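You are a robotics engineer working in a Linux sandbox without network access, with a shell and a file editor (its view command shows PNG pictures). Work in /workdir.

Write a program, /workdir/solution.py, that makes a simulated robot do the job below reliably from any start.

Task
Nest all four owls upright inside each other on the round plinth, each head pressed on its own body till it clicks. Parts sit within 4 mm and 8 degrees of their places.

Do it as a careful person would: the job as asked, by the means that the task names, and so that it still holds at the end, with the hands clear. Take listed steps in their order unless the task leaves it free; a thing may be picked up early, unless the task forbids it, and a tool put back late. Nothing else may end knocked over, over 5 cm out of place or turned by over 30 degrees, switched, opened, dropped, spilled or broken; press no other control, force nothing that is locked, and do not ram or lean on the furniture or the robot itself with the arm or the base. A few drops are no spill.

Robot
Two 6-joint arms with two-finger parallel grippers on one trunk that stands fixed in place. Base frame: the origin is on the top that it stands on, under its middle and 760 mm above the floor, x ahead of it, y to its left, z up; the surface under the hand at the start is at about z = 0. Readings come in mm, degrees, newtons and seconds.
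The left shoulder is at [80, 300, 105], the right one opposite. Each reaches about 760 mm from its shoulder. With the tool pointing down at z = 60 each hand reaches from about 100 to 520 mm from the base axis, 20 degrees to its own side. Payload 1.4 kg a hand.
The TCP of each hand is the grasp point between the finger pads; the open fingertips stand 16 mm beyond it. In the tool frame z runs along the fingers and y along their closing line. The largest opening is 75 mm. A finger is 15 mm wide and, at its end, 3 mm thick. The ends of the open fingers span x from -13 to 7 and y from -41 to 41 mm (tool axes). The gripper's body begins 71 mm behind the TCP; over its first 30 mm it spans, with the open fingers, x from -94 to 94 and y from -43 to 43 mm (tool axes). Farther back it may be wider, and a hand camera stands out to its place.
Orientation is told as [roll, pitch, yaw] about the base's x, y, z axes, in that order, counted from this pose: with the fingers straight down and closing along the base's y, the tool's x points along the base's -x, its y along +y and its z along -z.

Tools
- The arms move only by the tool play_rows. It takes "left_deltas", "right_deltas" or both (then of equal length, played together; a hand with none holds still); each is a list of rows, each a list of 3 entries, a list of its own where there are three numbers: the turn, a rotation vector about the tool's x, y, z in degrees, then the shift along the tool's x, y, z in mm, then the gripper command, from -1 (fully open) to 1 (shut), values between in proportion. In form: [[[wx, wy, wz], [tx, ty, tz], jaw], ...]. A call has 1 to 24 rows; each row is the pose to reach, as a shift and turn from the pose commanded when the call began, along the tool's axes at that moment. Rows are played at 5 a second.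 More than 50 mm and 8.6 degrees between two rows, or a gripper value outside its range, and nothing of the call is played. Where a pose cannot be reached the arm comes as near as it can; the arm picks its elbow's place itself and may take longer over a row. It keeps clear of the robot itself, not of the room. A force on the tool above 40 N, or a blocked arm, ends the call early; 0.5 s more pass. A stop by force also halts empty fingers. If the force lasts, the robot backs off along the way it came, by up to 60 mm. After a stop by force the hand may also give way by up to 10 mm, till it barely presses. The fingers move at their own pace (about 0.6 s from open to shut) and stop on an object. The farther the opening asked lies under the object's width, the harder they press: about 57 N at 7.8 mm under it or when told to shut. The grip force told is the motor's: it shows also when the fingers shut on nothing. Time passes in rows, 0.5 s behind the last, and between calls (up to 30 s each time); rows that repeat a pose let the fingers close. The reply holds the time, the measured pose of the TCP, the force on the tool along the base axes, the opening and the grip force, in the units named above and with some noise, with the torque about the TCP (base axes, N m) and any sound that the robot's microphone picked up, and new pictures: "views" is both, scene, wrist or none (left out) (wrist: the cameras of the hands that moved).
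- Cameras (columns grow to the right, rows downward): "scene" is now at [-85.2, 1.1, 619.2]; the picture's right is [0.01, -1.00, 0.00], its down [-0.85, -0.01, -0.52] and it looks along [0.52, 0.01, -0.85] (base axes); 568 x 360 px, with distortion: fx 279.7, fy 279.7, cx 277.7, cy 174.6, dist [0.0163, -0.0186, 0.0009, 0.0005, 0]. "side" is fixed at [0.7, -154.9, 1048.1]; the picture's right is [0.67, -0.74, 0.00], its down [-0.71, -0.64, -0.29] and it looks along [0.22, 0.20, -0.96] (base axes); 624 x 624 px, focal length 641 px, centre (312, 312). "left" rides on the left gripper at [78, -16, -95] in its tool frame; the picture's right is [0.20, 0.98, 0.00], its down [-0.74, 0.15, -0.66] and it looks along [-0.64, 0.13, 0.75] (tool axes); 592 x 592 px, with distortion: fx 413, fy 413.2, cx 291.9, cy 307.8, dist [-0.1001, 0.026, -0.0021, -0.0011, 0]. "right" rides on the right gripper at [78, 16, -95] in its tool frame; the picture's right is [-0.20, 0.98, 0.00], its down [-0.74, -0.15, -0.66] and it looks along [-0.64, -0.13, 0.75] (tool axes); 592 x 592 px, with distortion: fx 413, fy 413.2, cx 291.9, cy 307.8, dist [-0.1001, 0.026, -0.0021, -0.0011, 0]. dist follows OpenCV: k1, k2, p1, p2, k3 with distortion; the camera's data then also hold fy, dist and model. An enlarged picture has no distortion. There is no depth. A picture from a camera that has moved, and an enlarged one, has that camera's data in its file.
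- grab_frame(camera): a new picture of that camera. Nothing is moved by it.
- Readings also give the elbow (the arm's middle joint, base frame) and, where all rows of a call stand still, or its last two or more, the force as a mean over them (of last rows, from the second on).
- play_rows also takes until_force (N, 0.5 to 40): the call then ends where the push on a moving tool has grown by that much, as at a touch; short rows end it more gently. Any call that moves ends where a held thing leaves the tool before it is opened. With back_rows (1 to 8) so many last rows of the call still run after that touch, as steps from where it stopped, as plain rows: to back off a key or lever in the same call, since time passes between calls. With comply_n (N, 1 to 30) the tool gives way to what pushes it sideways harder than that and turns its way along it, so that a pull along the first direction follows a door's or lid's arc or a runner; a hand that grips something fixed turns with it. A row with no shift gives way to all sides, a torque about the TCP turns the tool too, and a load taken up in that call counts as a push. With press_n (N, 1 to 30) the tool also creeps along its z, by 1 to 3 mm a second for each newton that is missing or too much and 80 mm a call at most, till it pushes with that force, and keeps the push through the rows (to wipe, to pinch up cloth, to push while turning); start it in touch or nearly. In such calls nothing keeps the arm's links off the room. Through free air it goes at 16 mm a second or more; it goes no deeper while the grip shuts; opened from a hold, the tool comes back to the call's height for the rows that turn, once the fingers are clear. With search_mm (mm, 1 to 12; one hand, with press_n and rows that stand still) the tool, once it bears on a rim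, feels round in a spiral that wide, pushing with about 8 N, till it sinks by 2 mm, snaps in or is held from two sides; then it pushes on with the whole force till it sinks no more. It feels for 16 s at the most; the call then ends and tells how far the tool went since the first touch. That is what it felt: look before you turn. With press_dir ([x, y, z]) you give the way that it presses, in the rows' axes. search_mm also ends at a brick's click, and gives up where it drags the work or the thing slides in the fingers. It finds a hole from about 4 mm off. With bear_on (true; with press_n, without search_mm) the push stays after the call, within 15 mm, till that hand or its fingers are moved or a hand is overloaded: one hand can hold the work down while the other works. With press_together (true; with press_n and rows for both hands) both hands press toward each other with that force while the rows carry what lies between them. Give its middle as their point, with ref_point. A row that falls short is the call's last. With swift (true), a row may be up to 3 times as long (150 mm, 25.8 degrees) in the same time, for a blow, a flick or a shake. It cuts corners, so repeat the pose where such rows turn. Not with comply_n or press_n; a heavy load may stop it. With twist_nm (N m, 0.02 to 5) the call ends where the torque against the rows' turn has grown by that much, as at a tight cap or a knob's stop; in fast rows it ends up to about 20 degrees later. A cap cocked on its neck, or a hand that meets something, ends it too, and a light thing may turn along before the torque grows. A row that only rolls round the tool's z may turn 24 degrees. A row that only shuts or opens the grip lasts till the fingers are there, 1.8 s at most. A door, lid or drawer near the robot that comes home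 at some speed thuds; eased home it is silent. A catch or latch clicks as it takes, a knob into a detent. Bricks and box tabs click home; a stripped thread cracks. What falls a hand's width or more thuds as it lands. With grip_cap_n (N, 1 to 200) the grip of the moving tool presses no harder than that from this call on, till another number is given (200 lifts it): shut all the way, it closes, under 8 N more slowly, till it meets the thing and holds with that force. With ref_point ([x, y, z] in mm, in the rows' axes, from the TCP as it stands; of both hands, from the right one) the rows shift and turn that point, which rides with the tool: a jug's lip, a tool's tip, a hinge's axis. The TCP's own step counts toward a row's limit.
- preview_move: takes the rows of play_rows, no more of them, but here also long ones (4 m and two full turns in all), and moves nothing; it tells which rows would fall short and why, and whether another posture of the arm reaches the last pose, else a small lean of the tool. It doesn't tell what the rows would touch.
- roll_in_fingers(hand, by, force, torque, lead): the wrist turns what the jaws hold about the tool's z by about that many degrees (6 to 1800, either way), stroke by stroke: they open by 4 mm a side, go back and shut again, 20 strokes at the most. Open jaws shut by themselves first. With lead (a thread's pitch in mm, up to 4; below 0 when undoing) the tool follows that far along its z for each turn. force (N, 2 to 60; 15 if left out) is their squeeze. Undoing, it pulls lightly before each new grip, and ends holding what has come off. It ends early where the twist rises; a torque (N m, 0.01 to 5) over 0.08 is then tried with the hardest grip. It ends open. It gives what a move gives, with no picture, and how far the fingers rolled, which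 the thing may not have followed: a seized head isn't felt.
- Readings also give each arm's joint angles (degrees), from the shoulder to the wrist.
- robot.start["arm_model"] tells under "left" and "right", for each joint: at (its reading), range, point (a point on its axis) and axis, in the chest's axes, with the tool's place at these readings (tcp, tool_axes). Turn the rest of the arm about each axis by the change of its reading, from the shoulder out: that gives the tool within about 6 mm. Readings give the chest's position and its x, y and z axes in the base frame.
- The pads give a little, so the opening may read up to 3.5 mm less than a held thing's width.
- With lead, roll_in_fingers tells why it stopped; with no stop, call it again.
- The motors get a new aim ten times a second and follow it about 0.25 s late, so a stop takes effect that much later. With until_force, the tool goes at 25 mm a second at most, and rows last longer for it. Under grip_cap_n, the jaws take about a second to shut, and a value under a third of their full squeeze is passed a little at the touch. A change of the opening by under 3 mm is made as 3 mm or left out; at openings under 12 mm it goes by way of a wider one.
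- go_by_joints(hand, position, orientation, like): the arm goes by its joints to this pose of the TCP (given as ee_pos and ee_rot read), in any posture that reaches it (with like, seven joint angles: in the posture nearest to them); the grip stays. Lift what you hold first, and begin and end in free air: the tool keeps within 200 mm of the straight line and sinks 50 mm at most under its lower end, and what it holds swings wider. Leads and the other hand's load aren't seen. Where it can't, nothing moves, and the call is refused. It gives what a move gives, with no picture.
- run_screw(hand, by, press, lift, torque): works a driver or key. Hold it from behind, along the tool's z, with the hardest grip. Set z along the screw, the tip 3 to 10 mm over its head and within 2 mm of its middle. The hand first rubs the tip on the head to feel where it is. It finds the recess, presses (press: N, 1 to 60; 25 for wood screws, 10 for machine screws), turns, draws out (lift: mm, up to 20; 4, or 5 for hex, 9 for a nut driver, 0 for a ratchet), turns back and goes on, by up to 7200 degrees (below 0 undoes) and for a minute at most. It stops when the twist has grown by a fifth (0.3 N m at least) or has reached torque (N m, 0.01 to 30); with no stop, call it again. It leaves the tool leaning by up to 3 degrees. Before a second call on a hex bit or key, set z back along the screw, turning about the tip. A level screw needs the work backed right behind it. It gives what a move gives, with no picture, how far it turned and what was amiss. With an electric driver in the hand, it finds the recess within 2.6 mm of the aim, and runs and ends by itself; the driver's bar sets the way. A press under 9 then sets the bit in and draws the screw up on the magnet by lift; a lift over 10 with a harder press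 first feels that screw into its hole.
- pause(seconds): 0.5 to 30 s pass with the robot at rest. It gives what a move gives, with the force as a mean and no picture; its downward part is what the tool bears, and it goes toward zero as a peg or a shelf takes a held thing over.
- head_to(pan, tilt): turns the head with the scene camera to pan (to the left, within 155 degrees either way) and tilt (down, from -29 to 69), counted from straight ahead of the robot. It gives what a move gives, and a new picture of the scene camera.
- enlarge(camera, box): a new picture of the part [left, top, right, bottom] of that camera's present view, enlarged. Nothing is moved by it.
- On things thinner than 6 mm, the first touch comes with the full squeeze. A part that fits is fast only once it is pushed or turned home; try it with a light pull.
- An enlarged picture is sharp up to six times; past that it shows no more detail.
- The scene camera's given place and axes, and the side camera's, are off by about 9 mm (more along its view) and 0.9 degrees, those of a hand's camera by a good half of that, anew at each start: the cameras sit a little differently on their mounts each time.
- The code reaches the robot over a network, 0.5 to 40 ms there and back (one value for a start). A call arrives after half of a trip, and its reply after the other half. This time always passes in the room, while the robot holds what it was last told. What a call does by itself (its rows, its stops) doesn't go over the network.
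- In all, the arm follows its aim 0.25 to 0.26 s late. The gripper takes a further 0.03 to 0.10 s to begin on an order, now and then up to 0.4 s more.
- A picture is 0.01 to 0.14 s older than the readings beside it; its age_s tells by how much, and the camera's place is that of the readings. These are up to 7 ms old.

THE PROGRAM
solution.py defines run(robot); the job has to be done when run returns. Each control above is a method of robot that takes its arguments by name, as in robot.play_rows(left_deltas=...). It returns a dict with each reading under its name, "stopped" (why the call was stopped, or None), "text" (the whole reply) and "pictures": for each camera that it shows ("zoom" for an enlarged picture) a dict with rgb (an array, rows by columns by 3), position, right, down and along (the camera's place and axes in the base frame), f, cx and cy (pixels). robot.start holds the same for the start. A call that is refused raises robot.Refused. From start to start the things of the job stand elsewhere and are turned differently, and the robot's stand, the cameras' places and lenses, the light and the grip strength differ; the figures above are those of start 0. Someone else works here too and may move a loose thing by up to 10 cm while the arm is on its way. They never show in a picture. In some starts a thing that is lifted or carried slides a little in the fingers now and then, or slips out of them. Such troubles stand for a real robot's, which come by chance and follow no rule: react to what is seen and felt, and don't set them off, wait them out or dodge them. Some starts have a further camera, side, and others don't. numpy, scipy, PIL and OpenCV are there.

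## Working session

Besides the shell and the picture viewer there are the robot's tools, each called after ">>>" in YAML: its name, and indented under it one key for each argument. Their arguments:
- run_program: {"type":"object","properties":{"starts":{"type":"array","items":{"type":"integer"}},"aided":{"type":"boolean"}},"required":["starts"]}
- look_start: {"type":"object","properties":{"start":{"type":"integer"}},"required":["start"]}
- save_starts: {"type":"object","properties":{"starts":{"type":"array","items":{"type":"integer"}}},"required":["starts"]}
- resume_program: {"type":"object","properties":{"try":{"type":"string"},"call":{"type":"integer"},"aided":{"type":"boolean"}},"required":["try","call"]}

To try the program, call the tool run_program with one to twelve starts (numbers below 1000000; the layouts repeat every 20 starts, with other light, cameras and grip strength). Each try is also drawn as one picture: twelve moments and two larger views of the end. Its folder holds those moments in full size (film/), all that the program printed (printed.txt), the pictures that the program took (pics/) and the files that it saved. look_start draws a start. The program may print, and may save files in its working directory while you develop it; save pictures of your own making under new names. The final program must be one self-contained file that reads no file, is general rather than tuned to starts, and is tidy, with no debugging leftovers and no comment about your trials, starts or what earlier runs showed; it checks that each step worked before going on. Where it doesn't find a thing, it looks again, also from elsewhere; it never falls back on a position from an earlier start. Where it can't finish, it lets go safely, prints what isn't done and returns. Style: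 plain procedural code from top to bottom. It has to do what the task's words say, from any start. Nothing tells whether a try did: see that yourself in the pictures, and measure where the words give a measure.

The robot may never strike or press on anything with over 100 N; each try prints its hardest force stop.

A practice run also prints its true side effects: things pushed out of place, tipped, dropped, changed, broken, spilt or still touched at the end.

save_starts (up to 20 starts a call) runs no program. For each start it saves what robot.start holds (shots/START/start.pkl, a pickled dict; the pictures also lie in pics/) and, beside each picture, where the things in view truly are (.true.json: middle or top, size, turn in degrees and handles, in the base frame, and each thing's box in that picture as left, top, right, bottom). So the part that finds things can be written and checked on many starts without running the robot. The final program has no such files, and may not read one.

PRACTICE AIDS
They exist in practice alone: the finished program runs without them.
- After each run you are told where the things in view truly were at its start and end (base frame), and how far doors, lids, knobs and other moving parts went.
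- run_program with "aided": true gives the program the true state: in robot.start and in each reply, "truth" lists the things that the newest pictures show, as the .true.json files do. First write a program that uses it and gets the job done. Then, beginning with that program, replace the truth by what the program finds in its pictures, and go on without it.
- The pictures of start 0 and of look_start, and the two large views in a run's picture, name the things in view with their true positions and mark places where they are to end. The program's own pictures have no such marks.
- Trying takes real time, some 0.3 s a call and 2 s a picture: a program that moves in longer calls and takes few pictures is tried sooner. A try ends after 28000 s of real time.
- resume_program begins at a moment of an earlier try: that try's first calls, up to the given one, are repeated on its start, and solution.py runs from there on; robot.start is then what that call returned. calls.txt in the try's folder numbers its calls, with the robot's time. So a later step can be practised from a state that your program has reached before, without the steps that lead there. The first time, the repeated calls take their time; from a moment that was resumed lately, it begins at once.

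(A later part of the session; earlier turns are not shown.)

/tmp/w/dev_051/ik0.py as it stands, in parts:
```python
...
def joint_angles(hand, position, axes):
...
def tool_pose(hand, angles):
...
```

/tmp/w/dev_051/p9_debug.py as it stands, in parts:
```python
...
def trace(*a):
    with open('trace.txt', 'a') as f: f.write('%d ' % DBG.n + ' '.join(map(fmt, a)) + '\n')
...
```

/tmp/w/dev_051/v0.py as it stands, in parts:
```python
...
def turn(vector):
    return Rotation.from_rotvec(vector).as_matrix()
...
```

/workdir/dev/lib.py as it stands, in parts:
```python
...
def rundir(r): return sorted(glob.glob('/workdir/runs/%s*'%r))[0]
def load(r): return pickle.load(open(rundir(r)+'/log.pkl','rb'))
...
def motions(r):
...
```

```bash
cd /workdir/dev; grep -B12 -A3 "no way there" ../runs/050_start2170/trace.txt | cut -c1-200; cat > /tmp/w/s10.py <<'E'
exec(open('/workdir/dev/lib.py').read())
calls,_=load('050_start2170');ms=motions('050_start2170')
n0=[int(l.split()[0]) for l in open(rundir('050_start2170')+'/trace.txt') if 'no way there' in l][0]
m=[m for m in ms if m.n<n0][-1];print(m.n,m.a1,m.q1)
for n in range(n0-3,n0+1):
    print(n,calls[n][2]['text'][:250])
    if n>n0-3: continue
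    p,R=tool_pose(m.hand,m.a1)
    for x in calls[n][1][m.hand+'_deltas']: print('  ',joint_angles(m.hand,p+R@x[1],R@turn(np.radians(x[0]))).round(1))
E
python /tmp/w/s10.py
```

```text
151   thing plinth [245.0 -145.0 9.0] tilt 0 m 0.00
153 grip right cost 5.8 + 16.4 lean -52 q [20.0 15.0 110.0 74.0 112.0 103.0] [60.0 45.0 78.0 77.0 121.0 -54.0] stopover [339.7 -59.5 16.1] [0.13 -0.23 0.96]
156    again small body [304.8 -237.6 16.0] [-0.06 0.97 0.23] m 0.76
160    follow small body [305.7 -241.4 17.0] [-0.06 0.98 0.21] m 0.91
164    follow small body [306.7 -241.0 17.0] [-0.06 0.98 0.21] m 0.82
166 pinch miss [-0.7 -0.1 1.6]
169    follow small body [322.9 -238.5 99.3] [-0.09 0.96 0.25] m 0.97
169 held [-2.2 -0.0 12.8] [0.79 -0.01 -0.61] open 34.80
170 preview right hand would fall short: row 13 (row 13: joint 4 at its end (1 is at the shoulder); short by 25.0 mm and 3
171 preview right hand would fall short: row 13 (row 13: joint 4 at its end (1 is at the shoulder); short by 21.0 mm and 2
172 preview right hand would fall short: row 18 (row 18: joint 4 at its end (1 is at the shoulder); short by 16.0 mm and 3
173 preview right hand would fall short: row 16 (row 16: joint 4 at its end (1 is at the shoulder); short by 12.0 mm and 2
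173 TROUBLE the right hand has no way there
184 down at [1.2 0.2 -0.7] [3.6, 1.6, 9.6]
198    spot far 1.00 paper 0 small body [308.0 -239.0 20.4] [-0.08 0.97 0.21] m 0.87
198    lead 0.44
168 [ 19.08   7.18  98.85  84.15 111.7  103.03] [ 19.02   7.88  99.18  83.93 111.41 103.13]
170 right hand would fall short: row 13 (row 13: joint 4 at its end (1 is at the shoulder); short by 25.0 mm and 323.0 degrees; another posture of the arm reaches the last pose)
   [ 20.7   8.1  97.9  84.  112.1  96.7]
   [ 24.   10.1  96.1  83.8 112.8  84.2]
   [ 27.3  12.1  94.2  83.6 113.6  71.6]
   [ 30.6  14.1  92.4  83.3 114.3  59. ]
   [ 33.9  16.1  90.5  83.1 115.1  46.4]
   [ 37.1  18.1  88.6  82.9 115.8  33.9]
   [ 40.4  20.1  86.8  82.7 116.6  21.3]
   [ 43.7  22.   84.9  82.4 117.3   8.7]
   [ 47.   24.   83.1  82.2 118.1  -3.9]
   [ 50.3  26.   81.2  82.  118.8 -16.4]
   [ 53.6  28.   79.4  81.7 119.6 -29. ]
   [ 56.8  30.   77.5  81.5 120.3 -41.6]
   [ 60.1  31.9  75.7  81.3 121.  -54.1]
171 right hand would fall short: row 13 (row 13: joint 4 at its end (1 is at the shoulder); short by 21.0 mm and 281.0 degrees; another posture of the arm reaches the last pose)
172 right hand would fall short: row 18 (row 18: joint 4 at its end (1 is at the shoulder); short by 16.0 mm and 319.0 degrees; another posture of the arm reaches the last pose)
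173 right hand would fall short: row 16 (row 16: joint 4 at its end (1 is at the shoulder); short by 12.0 mm and 277.0 degrees; another posture of the arm reaches the last pose)
```

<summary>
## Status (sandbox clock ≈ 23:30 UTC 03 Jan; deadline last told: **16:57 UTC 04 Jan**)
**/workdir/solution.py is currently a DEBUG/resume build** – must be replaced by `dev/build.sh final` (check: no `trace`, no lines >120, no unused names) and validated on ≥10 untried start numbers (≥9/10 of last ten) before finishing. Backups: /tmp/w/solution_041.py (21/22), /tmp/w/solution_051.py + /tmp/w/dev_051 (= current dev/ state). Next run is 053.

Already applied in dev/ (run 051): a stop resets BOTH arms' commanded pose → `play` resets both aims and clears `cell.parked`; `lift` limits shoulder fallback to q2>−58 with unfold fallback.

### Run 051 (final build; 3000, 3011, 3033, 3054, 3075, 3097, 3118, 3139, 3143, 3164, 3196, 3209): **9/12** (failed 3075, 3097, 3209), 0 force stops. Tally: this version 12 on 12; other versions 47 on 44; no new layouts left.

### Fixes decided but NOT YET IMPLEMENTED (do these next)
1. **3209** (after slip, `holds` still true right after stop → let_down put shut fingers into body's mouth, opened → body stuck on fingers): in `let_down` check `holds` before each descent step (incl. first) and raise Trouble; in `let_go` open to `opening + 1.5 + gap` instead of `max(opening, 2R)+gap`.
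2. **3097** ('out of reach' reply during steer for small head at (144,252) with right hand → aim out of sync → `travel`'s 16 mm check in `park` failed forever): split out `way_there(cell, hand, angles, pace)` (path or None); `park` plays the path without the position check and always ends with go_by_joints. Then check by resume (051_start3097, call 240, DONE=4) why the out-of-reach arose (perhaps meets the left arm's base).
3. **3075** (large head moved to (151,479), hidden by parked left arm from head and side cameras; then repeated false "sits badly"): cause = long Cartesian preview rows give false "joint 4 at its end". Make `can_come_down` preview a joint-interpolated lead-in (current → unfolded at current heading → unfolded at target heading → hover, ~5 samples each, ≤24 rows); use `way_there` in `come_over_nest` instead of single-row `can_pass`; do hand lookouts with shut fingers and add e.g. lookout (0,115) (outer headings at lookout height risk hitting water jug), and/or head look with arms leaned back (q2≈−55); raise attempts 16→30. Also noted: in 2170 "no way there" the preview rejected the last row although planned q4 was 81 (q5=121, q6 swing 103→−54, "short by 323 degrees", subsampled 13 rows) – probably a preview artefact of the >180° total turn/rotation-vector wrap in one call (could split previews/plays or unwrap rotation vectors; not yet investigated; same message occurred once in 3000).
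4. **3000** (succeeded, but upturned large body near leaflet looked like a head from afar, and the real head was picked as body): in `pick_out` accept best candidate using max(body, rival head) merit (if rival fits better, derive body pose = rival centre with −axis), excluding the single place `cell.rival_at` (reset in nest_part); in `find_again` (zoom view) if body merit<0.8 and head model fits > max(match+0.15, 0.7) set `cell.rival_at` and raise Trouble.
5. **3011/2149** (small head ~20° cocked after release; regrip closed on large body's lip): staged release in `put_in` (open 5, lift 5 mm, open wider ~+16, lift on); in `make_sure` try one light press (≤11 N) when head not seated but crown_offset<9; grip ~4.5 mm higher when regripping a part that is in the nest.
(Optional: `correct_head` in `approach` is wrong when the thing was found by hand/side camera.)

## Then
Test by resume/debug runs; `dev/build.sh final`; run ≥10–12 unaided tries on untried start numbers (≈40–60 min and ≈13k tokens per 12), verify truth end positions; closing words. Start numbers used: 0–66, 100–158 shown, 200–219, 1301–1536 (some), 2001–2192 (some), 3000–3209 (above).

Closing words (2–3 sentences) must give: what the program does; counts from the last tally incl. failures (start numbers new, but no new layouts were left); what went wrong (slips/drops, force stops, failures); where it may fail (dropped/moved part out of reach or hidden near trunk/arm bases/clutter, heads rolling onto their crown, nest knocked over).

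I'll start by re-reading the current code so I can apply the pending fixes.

```bash
cd /workdir/dev; ls; wc -l p*.py; cat build.sh; cat p1_see.py
```

```text
a1.py
b1.py
b2.py
b3.py
base0.py
build.sh
chaos.py
cl.sh
colstat.py
data.py
dry.py
e1.py
e2.py
e3.py
e4.py
e5.py
e6.py
ik0.py
j1.py
j2.py
j3.py
j4.py
j5.py
kin.py
ld.py
lib.py
mo.py
mont.py
p1_see.py
p2_arm.py
p3_look.py
p4_plan.py
p5_job.py
p9_debug.py
pk.py
scat.py
t1.py
t2.py
t3.py
t4.py
t5.py
t6.py
t7.py
v0.py
v1.py
v2.py
ws.py
x_body.py
   518 p1_see.py
   206 p2_arm.py
   237 p3_look.py
   313 p4_plan.py
   657 p5_job.py
    55 p9_debug.py
    20 pk.py
  2006 total
#!/bin/bash
cd /workdir/dev
if [ "$1" = final ]; then cat p1_see.py p2_arm.py p3_look.py p4_plan.py p5_job.py | grep -v '#D$' > ../solution.py
else cat p1_see.py p2_arm.py p3_look.py p4_plan.py p5_job.py p9_debug.py $1 > ../solution.py; fi
python -c "import ast;ast.parse(open('/workdir/solution.py').read())"
"""Nest the four owls on the plinth: bodies from the outside in, the baby, then heads from the inside out.

Lengths are in mm and angles in degrees. A part is a solid of revolution; where it lies is
told by its centre and its axis, which points from its foot to its top.
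"""
from types import SimpleNamespace

import cv2
import numpy as np
from scipy.ndimage import maximum_filter1d, uniform_filter1d
from scipy.spatial.transform import Rotation

UP = np.array([0.0, 0.0, 1.0])
ROUND = np.linspace(0, 2 * np.pi, 96, endpoint=False)


class Trouble(Exception):
    """A step did not work out."""


class NestLost(Trouble):
    """The plinth and what stands on it don't show where they were."""


# ---------------------------------------------------------------- geometry

def dot(a, b):
    return np.sum(a * b, -1)


def length(vector):
    return np.linalg.norm(vector, axis=-1)


def unit(vector):
    return np.asarray(vector, float) / np.maximum(length(vector), 1e-12)[..., None]


def turn(vector):
    """Rotation matrix of a rotation vector in radians."""
    return Rotation.from_rotvec(vector).as_matrix()


def turn_of(matrix):
    return Rotation.from_matrix(matrix).as_rotvec()


def angle(a, b):
    return np.degrees(np.arctan2(np.linalg.norm(np.cross(a, b)), np.dot(a, b)))


def swing(a, b):
    """The shortest rotation from direction a to direction b."""
    return turn(unit(np.cross(a, b)) * np.radians(angle(a, b)))


def square_to(vector, axis):
    return vector - dot(vector, axis)[..., None] * axis


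def across(axis):
    first = unit(np.cross(axis, [1.0, 0, 0] if abs(axis[0]) < 0.8 else [0, 1.0, 0]))
    return first, np.cross(axis, first)


def spokes_of(axis):
    first, second = across(axis)
    return np.outer(np.cos(ROUND), first) + np.outer(np.sin(ROUND), second)


def axes_near(axis, spread):
    """Directions about 15 degrees apart, up to spread degrees from axis."""
    first, second = across(axis)
    found = [axis]
    for tilt in np.radians(np.arange(15, spread + 1, 15)):
        for way in np.linspace(0, 2 * np.pi, max(1, round(24 * np.sin(tilt))), endpoint=False):
            found.append(axis * np.cos(tilt) + (first * np.cos(way) + second * np.sin(way)) * np.sin(tilt))
    return found


# ---------------------------------------------------------------- the parts

HIDDEN, PAINTED, MOUTH, CREASE = range(4)

# Weights of the two colour ratios, and the range over which a pixel comes to count as that paint.
PAINT = {'red': (1.0, -0.3, 0.17, 0.36), 'blue': (-0.6, -0.8, 0.28, 0.45), 'green': (-1.0, 0.55, 0.1, 0.28),
         'yellow': (-0.5, 1.0, 0.13, 0.33), 'brown': (1.0, -0.62, 0.04, 0.1)}


def make_part(name, colour, radius, height, seat, grip=None, steepest=None):
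    """seat: height of its foot over the table once nested. grip: where it is pinched, from its foot.
    steepest: how far the tool may lean when it nests the part, for the hand's camera still to see the nest.

    The profile lists (radius, height) of the painted outside. A ring is a further edge: its kind,
    radius and height, and how its outside and its top must face a camera for it to show.
    """
    foot = [(0.73 * radius, 0), (0.92 * radius, 6), (radius, 14)]
    dome = [(radius * np.cos(a), height - 0.9 * radius * (1 - np.sin(a)))
            for a in np.radians([0, 12, 24, 36, 48, 60, 72, 82, 89])]
    kind, rim, rings = name.split()[-1], None, [(CREASE, 0.73 * radius, 0, (0.1, 1), -0.2)]
    if kind == 'body':
        profile, rim = foot + [(radius, height - 4)], 3
        rings += [(PAINTED, radius, height - 4, (0.08, 1), 0.02), (MOUTH, radius - 4.15, height, (0.1, 1), 0.15),
                  (CREASE, radius - 4.1, height, (-1, -0.3), 0.15), (MOUTH, radius - 4.15, height, (-0.3, 0.1), 0.8),
                  (CREASE, radius, height - 4, (-0.2, 0.08), 0.8)]
    elif kind == 'head':
        profile, rim = [(radius, 0)] + dome, 0
        rings = [(PAINTED, radius, 0, (0.08, 1), -0.02), (MOUTH, radius - 2, 0, (-1, 1), -0.15),
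                 (CREASE, radius, 0, (-1, 0.08), -0.8)]
    elif kind == 'plinth':
        profile = [(radius, 0), (radius, 6.3), (radius - 0.6, 8), (33, height)]
        rings = [(CREASE, 33, height, (-1, 1), 0.1), (CREASE, 27.1, height, (-1, 1), 0.1),
                 (CREASE, 22.8, 13, (-1, -0.2), 0.1), (CREASE, 35, 13, (0, 1), 0.1)]
    else:
        profile = foot + dome
    return SimpleNamespace(name=name, kind=kind, colour=colour, radius=radius, height=height, seat=seat,
                           grip=grip, steepest=steepest, profile=np.array(profile, float), rim=rim, rings=rings)


PLINTH = make_part('plinth', 'brown', 48, 18, 0)
ORDER = [make_part('large body', 'red', 29, 48, 13, 34, 44),
         make_part('medium body', 'blue', 23.5, 40, 17, 29, 44),
         make_part('small body', 'green', 18, 32, 21, 22, 52),
         make_part('baby', 'yellow', 12.5, 44, 25, 27, 57),
         make_part('small head', 'green', 18, 34, 49, 15, 34),
         make_part('medium head', 'blue', 23.5, 44, 53, 18, 34),
         make_part('large head', 'red', 29, 54, 57, 21, 26)]
LARGE_BODY, LARGE_HEAD = ORDER[0], ORDER[-1]
LARGE_OWL = make_part('large owl', 'red', 29, 98, 13, 34, 26)
OUTERMOST = (LARGE_BODY, LARGE_OWL)


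def posed(part, centre, axis, match=0.0):
    return SimpleNamespace(part=part, centre=np.array(centre, float), axis=unit(axis), match=match)


def best_of(things):
    return max(things, key=lambda thing: thing.match)


def point_of(thing, level):
    """The point on the thing's axis that lies level mm over its foot."""
    return thing.centre + thing.axis * (level - thing.part.height / 2)


def moved(thing, position, axes):
    """A thing given in the tool's axes, in the base frame."""
    return posed(thing.part, position + axes @ thing.centre, axes @ thing.axis, thing.match)


def relative(thing, position, axes):
    return posed(thing.part, axes.T @ (thing.centre - position), axes.T @ thing.axis, thing.match)


def nested(part, base):
    """Where a part belongs, given where the plinth or a nested part is."""
    return posed(part, point_of(base, part.seat + part.height / 2 - base.part.seat), base.axis, base.match)


def surface_of(thing):
    profile = thing.part.profile
    rings = profile[:, 0, None, None] * spokes_of(thing.axis) + profile[:, 1, None, None] * thing.axis
    return point_of(thing, 0) + rings.reshape(-1, 3)


# ---------------------------------------------------------------- pictures

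def chroma(rgb, table):
    """Log brightness and two log colour ratios, counted from those of the table."""
    red, green, blue = np.moveaxis(np.log(rgb + 6), -1, 0)
    return (np.stack([green, red - green, green - blue], -1) - table).astype(np.float32)


def table_colour(picture):
    """The commonest colour, but for the grey of wall and robot, which lies a known step from that of wood."""
    pixels = chroma(cv2.blur(picture['rgb'].astype(np.float32), (5, 5)), 0).reshape(-1, 3)
    steps, grey = np.arange(-0.8, 1.3, 0.01), np.array([14, 18])
    counts = cv2.GaussianBlur(np.histogram2d(pixels[:, 1], pixels[:, 2], [steps, steps])[0], (0, 0), 2)
    scores = counts + 0.5 * np.roll(counts, grey, (0, 1)) - 2 * np.roll(counts, -grey, (0, 1))
    ratios = steps[np.array(np.unravel_index(np.argmax(scores), scores.shape))]
    return np.median(pixels[length(pixels[:, 1:] - ratios) < 0.08], axis=0)


def make_view(picture, table):
    """A picture without distortion, with its camera.

    'free' marks the pixels that nothing is known to hide; what lies in 'bodies' shows through their mouths only.
    """
    rgb = np.ascontiguousarray(picture['rgb'])
    focal = np.array([picture['f'], picture.get('fy', picture['f'])], float)
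    middle = np.array([picture['cx'], picture['cy']], float) - 0.5
    if picture.get('dist') is not None:
        matrix = np.array([[focal[0], 0, middle[0]], [0, focal[1], middle[1]], [0, 0, 1]])
        rgb = cv2.undistort(rgb, matrix, np.array(picture['dist'], float))
    rgb = cv2.GaussianBlur(rgb.astype(np.float32), (0, 0), 0.8)
    left, _, right = np.linalg.svd(np.array([picture['right'], picture['down'], picture['along']], float))
    return SimpleNamespace(rgb=rgb, image=chroma(rgb, table), table=table, focal=focal, middle=middle,
                           position=np.array(picture['position'], float), axes=left @ right,
                           free=np.ones(rgb.shape[:2], np.uint8), bodies=[])


def paint_share(image, colour):
    first, second, low, high = PAINT[colour]
    share = np.clip((first * image[..., 1] + second * image[..., 2] - low) / (high - low), 0, 1)
    if colour == 'yellow':
        share *= np.clip((image[..., 1] + 0.2) / 0.1, 0, 1)
    if colour == 'brown':
        share *= np.clip((0.36 - image[..., 1] + 0.3 * image[..., 2]) / 0.1, 0, 1)
    return share


def project(view, points):
    local = (points - view.position) @ view.axes.T
    return local[..., :2] / np.maximum(local[..., 2:], 1.0) * view.focal + view.middle


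def ray(view, pixel):
    return unit(np.append((pixel - view.middle) / view.focal, 1.0) @ view.axes)


def scale_at(view, point):
    """Pixels per mm."""
    return view.focal[0] / max((point - view.position) @ view.axes[2], 30)


def sample(image, pixels):
    pixels = pixels.astype(np.float32)
    return cv2.remap(image, pixels[..., 0], pixels[..., 1], cv2.INTER_LINEAR, borderMode=cv2.BORDER_REPLICATE)


def in_sight(view, pixels):
    height, width = view.free.shape
    inside = (pixels > 4).all(-1) & (pixels < [width - 5, height - 5]).all(-1)
    index = np.where(inside[..., None], pixels, 0).astype(int)
    return inside & (view.free[index[..., 1], index[..., 0]] > 0)


def unhidden(view, points):
    shows = in_sight(view, project(view, points))
    for body in view.bodies:
        rim, sight = point_of(body, body.part.height), view.position - points
        depth = (rim - points) @ body.axis
        crossing = points + sight * (depth / np.maximum(sight @ body.axis, 1e-6))[:, None]
        shows &= (depth < 0) | (np.linalg.norm(crossing - rim, axis=1) < body.part.radius - 5.3)
    return shows


def polygon(view, points):
    return cv2.convexHull(project(view, points).astype(np.float32))[:, 0]


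def behind(view, *solids):
    """The view with what these convex solids hide taken out."""
    free = view.free.copy()
    for points in solids:
        corners = np.round(polygon(view, points)).astype(np.int32)
        cv2.fillConvexPoly(free, corners, 0)
        cv2.polylines(free, [corners], True, 0, 5)
    return SimpleNamespace(**{**vars(view), 'free': free})


def paint_on(view, thing, colour):
    """How much of a colour shows where the thing's wall should."""
    part, spokes = thing.part, spokes_of(thing.axis)
    wall = np.array([point_of(thing, share * part.height) + part.radius * spokes for share in (0.3, 0.45, 0.6, 0.75)])
    shows = (dot(view.position - wall, spokes) > 0) & [unhidden(view, ring) for ring in wall]
    return np.mean(paint_share(sample(view.image, project(view, wall)), colour) * shows)


# ---------------------------------------------------------------- fitting a shape to a picture

def outline(view, solid, count):
    """Evenly spaced points on a solid's outline, their outward normals, and the corners they lie between."""
    flat = project(view, solid)
    order = cv2.convexHull(flat.astype(np.float32), returnPoints=False)[:, 0]
    order = np.append(order, order[0])
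    steps = np.diff(flat[order], axis=0)
    lengths = np.linalg.norm(steps, axis=1) + 1e-9
    run = np.append(0, np.cumsum(lengths))
    at = (np.arange(count) + 0.5) / count * run[-1]
    k = np.searchsorted(run, at) - 1
    share = ((at - run[k]) / lengths[k])[:, None]
    normals = np.stack([steps[k, 1], -steps[k, 0]], 1) / lengths[k, None]
    normals *= np.sign(np.sum(normals * (flat[order[k]] - flat[order].mean(0)), 1))[:, None]
    points = solid[order[k]] * (1 - share) + solid[order[k + 1]] * share
    return points, normals, np.stack([order[k], order[k + 1]], 1)


def ring_normals(view, ring):
    flat = project(view, ring)
    along = np.roll(flat, -1, 0) - np.roll(flat, 1, 0)
    normals = np.stack([along[:, 1], -along[:, 0]], 1) / (np.linalg.norm(along, axis=1)[:, None] + 1e-9)
    return normals * np.sign(np.sum(normals * (flat - flat.mean(0)), 1))[:, None]


def mouth_shows(view, thing):
    if thing.part.rim is None:
        return False
    rim = point_of(thing, thing.part.profile[thing.part.rim, 1])
    return (view.position - rim) @ (rim - thing.centre) > 0


def edges_of(view, thing):
    """Points on the edges that should show, their normals in the picture, and their kinds."""
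    points, normals, corners = outline(view, surface_of(thing), 120)
    kinds = np.full(len(points), PAINTED)
    if mouth_shows(view, thing):
        kinds[(corners // len(ROUND) == thing.part.rim).all(1)] = HIDDEN
    found = [(points, normals, kinds)]
    spokes = spokes_of(thing.axis)
    for kind, radius, level, (least, most), upward in thing.part.rings:
        ring = point_of(thing, level) + radius * spokes
        sight = view.position - ring
        sight /= np.linalg.norm(sight, axis=1)[:, None]
        facing = np.sum(sight * spokes, 1)
        shows = (facing > least) & (facing < most) & (sight @ thing.axis * np.sign(upward) > abs(upward))
        found.append((ring, ring_normals(view, ring) * (-1 if kind == PAINTED else 1), np.where(shows, kind, HIDDEN)))
    points, normals, kinds = (np.concatenate(column) for column in zip(*found))
    return points[kinds != HIDDEN], normals[kinds != HIDDEN], kinds[kinds != HIDDEN]


def seek_edges(view, colour, points, normals, kinds, reach, scale):
    """How many mm along each normal the picture's edge lies, within reach, and how clear it is."""
    pixels = project(view, points)
    pace = max(1.0, reach * scale / 16)
    narrow, deep = int(np.clip(round(scale / pace), 2, 8)), max(round(4 * scale / pace), 4)
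    half = int(np.ceil(reach * scale / pace)) + 1
    steps = np.arange(-half - deep, half + narrow + 6) * pace
    grid = pixels[:, None] + steps[None, :, None] * normals[:, None]
    sideways = np.stack([-normals[:, 1], normals[:, 0]], 1)[:, None]
    colours = sum(sample(view.rgb, grid + shift * sideways) for shift in (-3, -1.5, 0, 1.5, 3)) / 5
    lines = chroma(colours, view.table)
    slope = np.gradient(lines, axis=1)
    slope -= uniform_filter1d(slope, 11, axis=1)
    sharp = np.sqrt(slope ** 2 @ [1, 3, 3])
    paint = paint_share(lines, colour)
    inside = np.roll(maximum_filter1d(paint, deep, axis=1), deep // 2 + 1, 1)
    shade = np.clip(-0.6 - 1.25 * lines[..., 0], 0, 0.5)      # paint in deep shade shows no colour
    inside = np.maximum(inside, np.roll(shade, narrow, 1))
    outside = np.roll(uniform_filter1d(paint, narrow, axis=1), -narrow // 2 - 2, 1)
    score = np.select([kinds[:, None] == PAINTED, kinds[:, None] == MOUTH],
                      [np.sqrt(sharp) * (0.25 + 0.75 * inside) * (1 - 0.9 * outside),
                       np.sqrt(np.maximum(slope[..., 0] * (1 - outside), 0))], np.sqrt(sharp))
    steep = np.linalg.norm(np.gradient(colours, axis=1), axis=2)
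    score *= (steep >= np.roll(steep, 1, 1)) & (steep >= np.roll(steep, -1, 1)) & (np.abs(steps) <= half * pace)
    best = np.maximum(np.argmax(score / (1 + 0.5 * (steps / (reach * scale)) ** 2), 1), 1)
    rows = np.arange(len(best))
    before, peak, after = (steep[rows, best + k] for k in (-1, 0, 1))
    between = np.clip(0.5 * (before - after) / np.minimum(before - 2 * peak + after, -1e-9), -0.5, 0.5)
    clear = np.clip((score[rows, best] - 0.06) / 0.08, 0, 1) * unhidden(view, points)
    return (steps[best] + pace * between) / scale, clear


def edge_gradient(view, points, normals, scale):
    """How far each edge moves along its normal when its point moves in space."""
    local = (points - view.position) @ view.axes.T
    flat = normals * view.focal
    gradient = np.column_stack([flat, -np.sum(flat * local[:, :2], 1) / local[:, 2]])
    return gradient / local[:, 2:] @ view.axes / scale


def robust_step(gradients, misses, weights, widths, damping):
    step = np.zeros(gradients.shape[1])
    for width in widths:
        weighted = gradients.T * (weights / (1 + ((misses - gradients @ step) / width) ** 2) ** 2)
        step = np.linalg.solve(weighted @ gradients + damping * np.eye(len(step)), weighted @ misses)
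    return step


def fit(view, thing, reaches=(5, 5, 3, 3, 2, 2, 1.2, 1.2, 1, 1), freedom=5):
    """Move the thing till its edges lie on the picture's. 'match' is the share of them that do.

    With a freedom of 2 it only slides sideways, with 3 also along its axis, with 5 it tilts too.
    """
    for reach in reaches:
        scale = scale_at(view, thing.centre)
        if not 40 < (thing.centre - view.position) @ view.axes[2] < 2000:
            return posed(thing.part, thing.centre, thing.axis)
        points, normals, kinds = edges_of(view, thing)
        if len(points) < 20:
            return posed(thing.part, thing.centre, thing.axis)
        misses, clear = seek_edges(view, thing.part.colour, points, normals, kinds, reach, scale)
        shifts = edge_gradient(view, points, normals, scale)
        slides = np.array([*across(thing.axis), thing.axis])
        tilts = slides[:2] / 25
        gradients = np.column_stack([shifts @ slides.T, np.cross(points - thing.centre, shifts) @ tilts.T])
        gradients[:, freedom:] = 0
        widths = np.maximum(reach / np.array([2, 4, 8, 8]), 0.4 / scale)
        step = robust_step(gradients, misses, clear, widths, 0.003 * reach ** 2)
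        agree = clear * (np.abs(misses - gradients @ step) < max(0.3, 0.9 / scale))
        match = agree.sum() / max(unhidden(view, points).sum(), (0.4 if freedom == 5 else 0.2) * len(points))
        thing = posed(thing.part, thing.centre + step[:3] @ slides, turn(step[3:] @ tilts) @ thing.axis, match)
    return thing


def guesses(view, thing, slack, spread):
    """Rough poses near the thing's, by how well its painted area covers the picture's paint; best first."""
    part, scale, pixel = thing.part, scale_at(view, thing.centre), project(view, thing.centre)
    size = int(part.height / 2 + 0.75 * part.radius + 12)
    steps = np.arange(-size - slack, size + slack + 1)
    grid = pixel + np.stack(np.meshgrid(steps, steps), -1) * scale
    free = in_sight(view, grid).astype(np.float32)
    paint = sample(cv2.GaussianBlur(paint_share(view.image, part.colour), (0, 0), 0.4 * scale), grid)
    if part.kind != 'body':
        faces = np.zeros_like(paint)
        for contour in cv2.findContours(np.uint8(paint > 0.5), cv2.RETR_EXTERNAL, cv2.CHAIN_APPROX_SIMPLE)[0]:
            cv2.fillConvexPoly(faces, cv2.convexHull(contour), 0.7)
        paint = np.maximum(paint, faces)
    paint *= free
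    found = []
    for axis in axes_near(thing.axis, spread):
        trial = posed(part, thing.centre, axis)
        surface, area = surface_of(trial), np.zeros((2 * size + 1, 2 * size + 1), np.float32)
        cv2.fillConvexPoly(area, np.int32((polygon(view, surface) - pixel) / scale + size + 0.5), 1)
        around = cv2.dilate(area, np.ones((11, 11)))
        if mouth_shows(view, trial):
            rim = surface.reshape(-1, len(ROUND), 3)[part.rim]
            cv2.fillConvexPoly(area, np.int32((polygon(view, rim) - pixel) / scale + size + 0.5), 0)
        expected = np.maximum(cv2.matchTemplate(free, area, cv2.TM_CCORR), 0.6 * area.sum())
        stray = cv2.matchTemplate(paint, around - area, cv2.TM_CCORR)
        _, cover, _, at = cv2.minMaxLoc(cv2.matchTemplate(paint, area, cv2.TM_CCORR) / (expected + stray + 100))
        sight = ray(view, pixel + (np.array(at) - slack) * scale)
        centre = view.position + sight * view.focal[0] / scale / (sight @ view.axes[2])
        found.append(posed(part, centre, swing(thing.centre - view.position, sight) @ axis, cover))
    return sorted(found, key=lambda guess: -guess.match)


def mouth_scores(view, points, ways, radius):
    """How much each point looks like the middle of a mouth that opens its way: a light lip round a dark inside."""
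    first, light = unit(np.cross(ways, view.axes[1])), np.ascontiguousarray(view.image[..., 0])
    rises = []
    for at in ROUND[::8]:
        spoke = first * np.cos(at) + np.cross(ways, first) * np.sin(at)
        inside, *lip = (sample(light, project(view, points + (radius - inward) * spoke)) for inward in (8, 4, 2, 0))
        rises.append(np.max(lip, 0) - inside)
    return np.sort(rises, 0)[:4].mean(0) * in_sight(view, project(view, points))


def mouth_way(thing):
    return thing.axis if thing.part.kind == 'body' else -thing.axis


def with_mouth(part, rim, way):
    """The part with the middle of its mouth at rim, opening this way."""
    return posed(part, rim - way * part.height / 2, way if part.kind == 'body' else -way)


def mouth_guesses(view, thing, slack, way):
    """The likeliest poses, at a few distances, of a part whose mouth opens this way. None of its paint need show."""
    part, sight, steps = thing.part, thing.centre - view.position, np.arange(-slack, slack + 1, 1.5)
    grid = np.stack(np.meshgrid(steps, steps), -1) @ across(unit(sight)) + way * part.height / 2
    layers = [thing.centre + share * sight + grid for share in (-0.06, -0.03, 0, 0.03)]
    return [with_mouth(part, rims.reshape(-1, 3)[np.argmax(mouth_scores(view, rims, way, part.radius))], way)
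            for rims in layers]


def locate(view, thing, slack, spread=0):
    """The best fit within slack mm and spread degrees of where the thing is thought to be."""
    starts = []
    for guess in guesses(view, thing, slack, spread):
        if len(starts) < (3 if spread < 60 else 8) and all(angle(guess.axis, other.axis) > 20 for other in starts):
            starts.append(guess)
            if guess.match < 0.25:
                break
    toward = unit(view.position - thing.centre)
    for way, most in ((toward, spread + 15), (mouth_way(thing), 50)):
        if thing.part.rim is not None and angle(mouth_way(thing), toward) < most:
            starts += mouth_guesses(view, thing, slack, way)
    rough = sorted((fit(view, guess, (8, 5, 5, 3, 2)) for guess in starts), key=lambda seen: -seen.match)
    return best_of(fit(view, seen) for seen in rough[:3])


def search(view, thing, slack, spread=0):
    """Like locate, but also nearer to the camera and farther off, till the fit is good."""
    best = posed(thing.part, thing.centre, thing.axis)
    for depth in (0, -12, 12, -24, 24, -36, 36):
        if abs(depth) <= slack and best.match < 0.7:
            guess = posed(thing.part, thing.centre + depth * unit(thing.centre - view.position), thing.axis)
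            best = best_of([best, locate(view, guess, slack, spread)])
    return best


def finger_corners(opening, side):
    """The last 28 mm of a finger in the tool's axes; the first four corners are its tip."""
    corners = []
    for z, back, gap, thick_front, thick_back in ((16, -4.95, -0.09, 2.66, 2.66), (-12, -29.3, 0.62, 6.96, 6.0)):
        for x, thick in ((7, thick_front), (back, thick_back)):
            corners += [[x, side * (opening / 2 + gap), z], [x, side * (opening / 2 + gap + thick), z]]
    return np.array(corners, float)


def camera_shift(view, position, axes, opening):
    """How far a hand's camera truly sits from its given place, in the tool's axes, by where the fingers show."""
    contrast = view.image[..., 0] + 2 * view.image[..., 2]
    scale = scale_at(view, position)
    shift = None
    for _ in range(5):
        fingers = [position + finger_corners(opening, side) @ axes.T - (0 if shift is None else shift)
                   for side in (-1, 1)]
        points, normals, corners = (np.concatenate(column) for column in zip(*(outline(view, f, 70) for f in fingers)))
        points, normals = points[(corners < 4).any(1)], normals[(corners < 4).any(1)]
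        if shift is None:
            steps = np.arange(-22.5, 23, 1.5)
            shifts = np.stack(np.meshgrid(steps, steps, steps), -1).reshape(-1, 3)
            pixels = project(view, points[None] - shifts[:, None])
            rise = sample(contrast, pixels + normals * scale) - sample(contrast, pixels - normals * scale)
            shift = shifts[np.argmax(np.clip(rise, -0.5, 0.5).mean(1))]
            continue
        steps = np.arange(-1.5 * scale, 1.5 * scale, 0.5)
        lines = sample(contrast, project(view, points)[:, None] + steps[None, :, None] * normals[:, None])
        rise = np.maximum(np.gradient(lines, axis=1), 0) ** 4 + 1e-12
        misses = (rise * steps).sum(1) / rise.sum(1) / scale
        gradients = edge_gradient(view, points, normals, scale)
        step = robust_step(gradients, misses, 1.0, (1, 0.5, 0.3, 0.3), 1e-3)
        shift = shift - step
    return axes.T @ shift, np.mean(np.abs(misses - gradients @ step) < 0.3)
```

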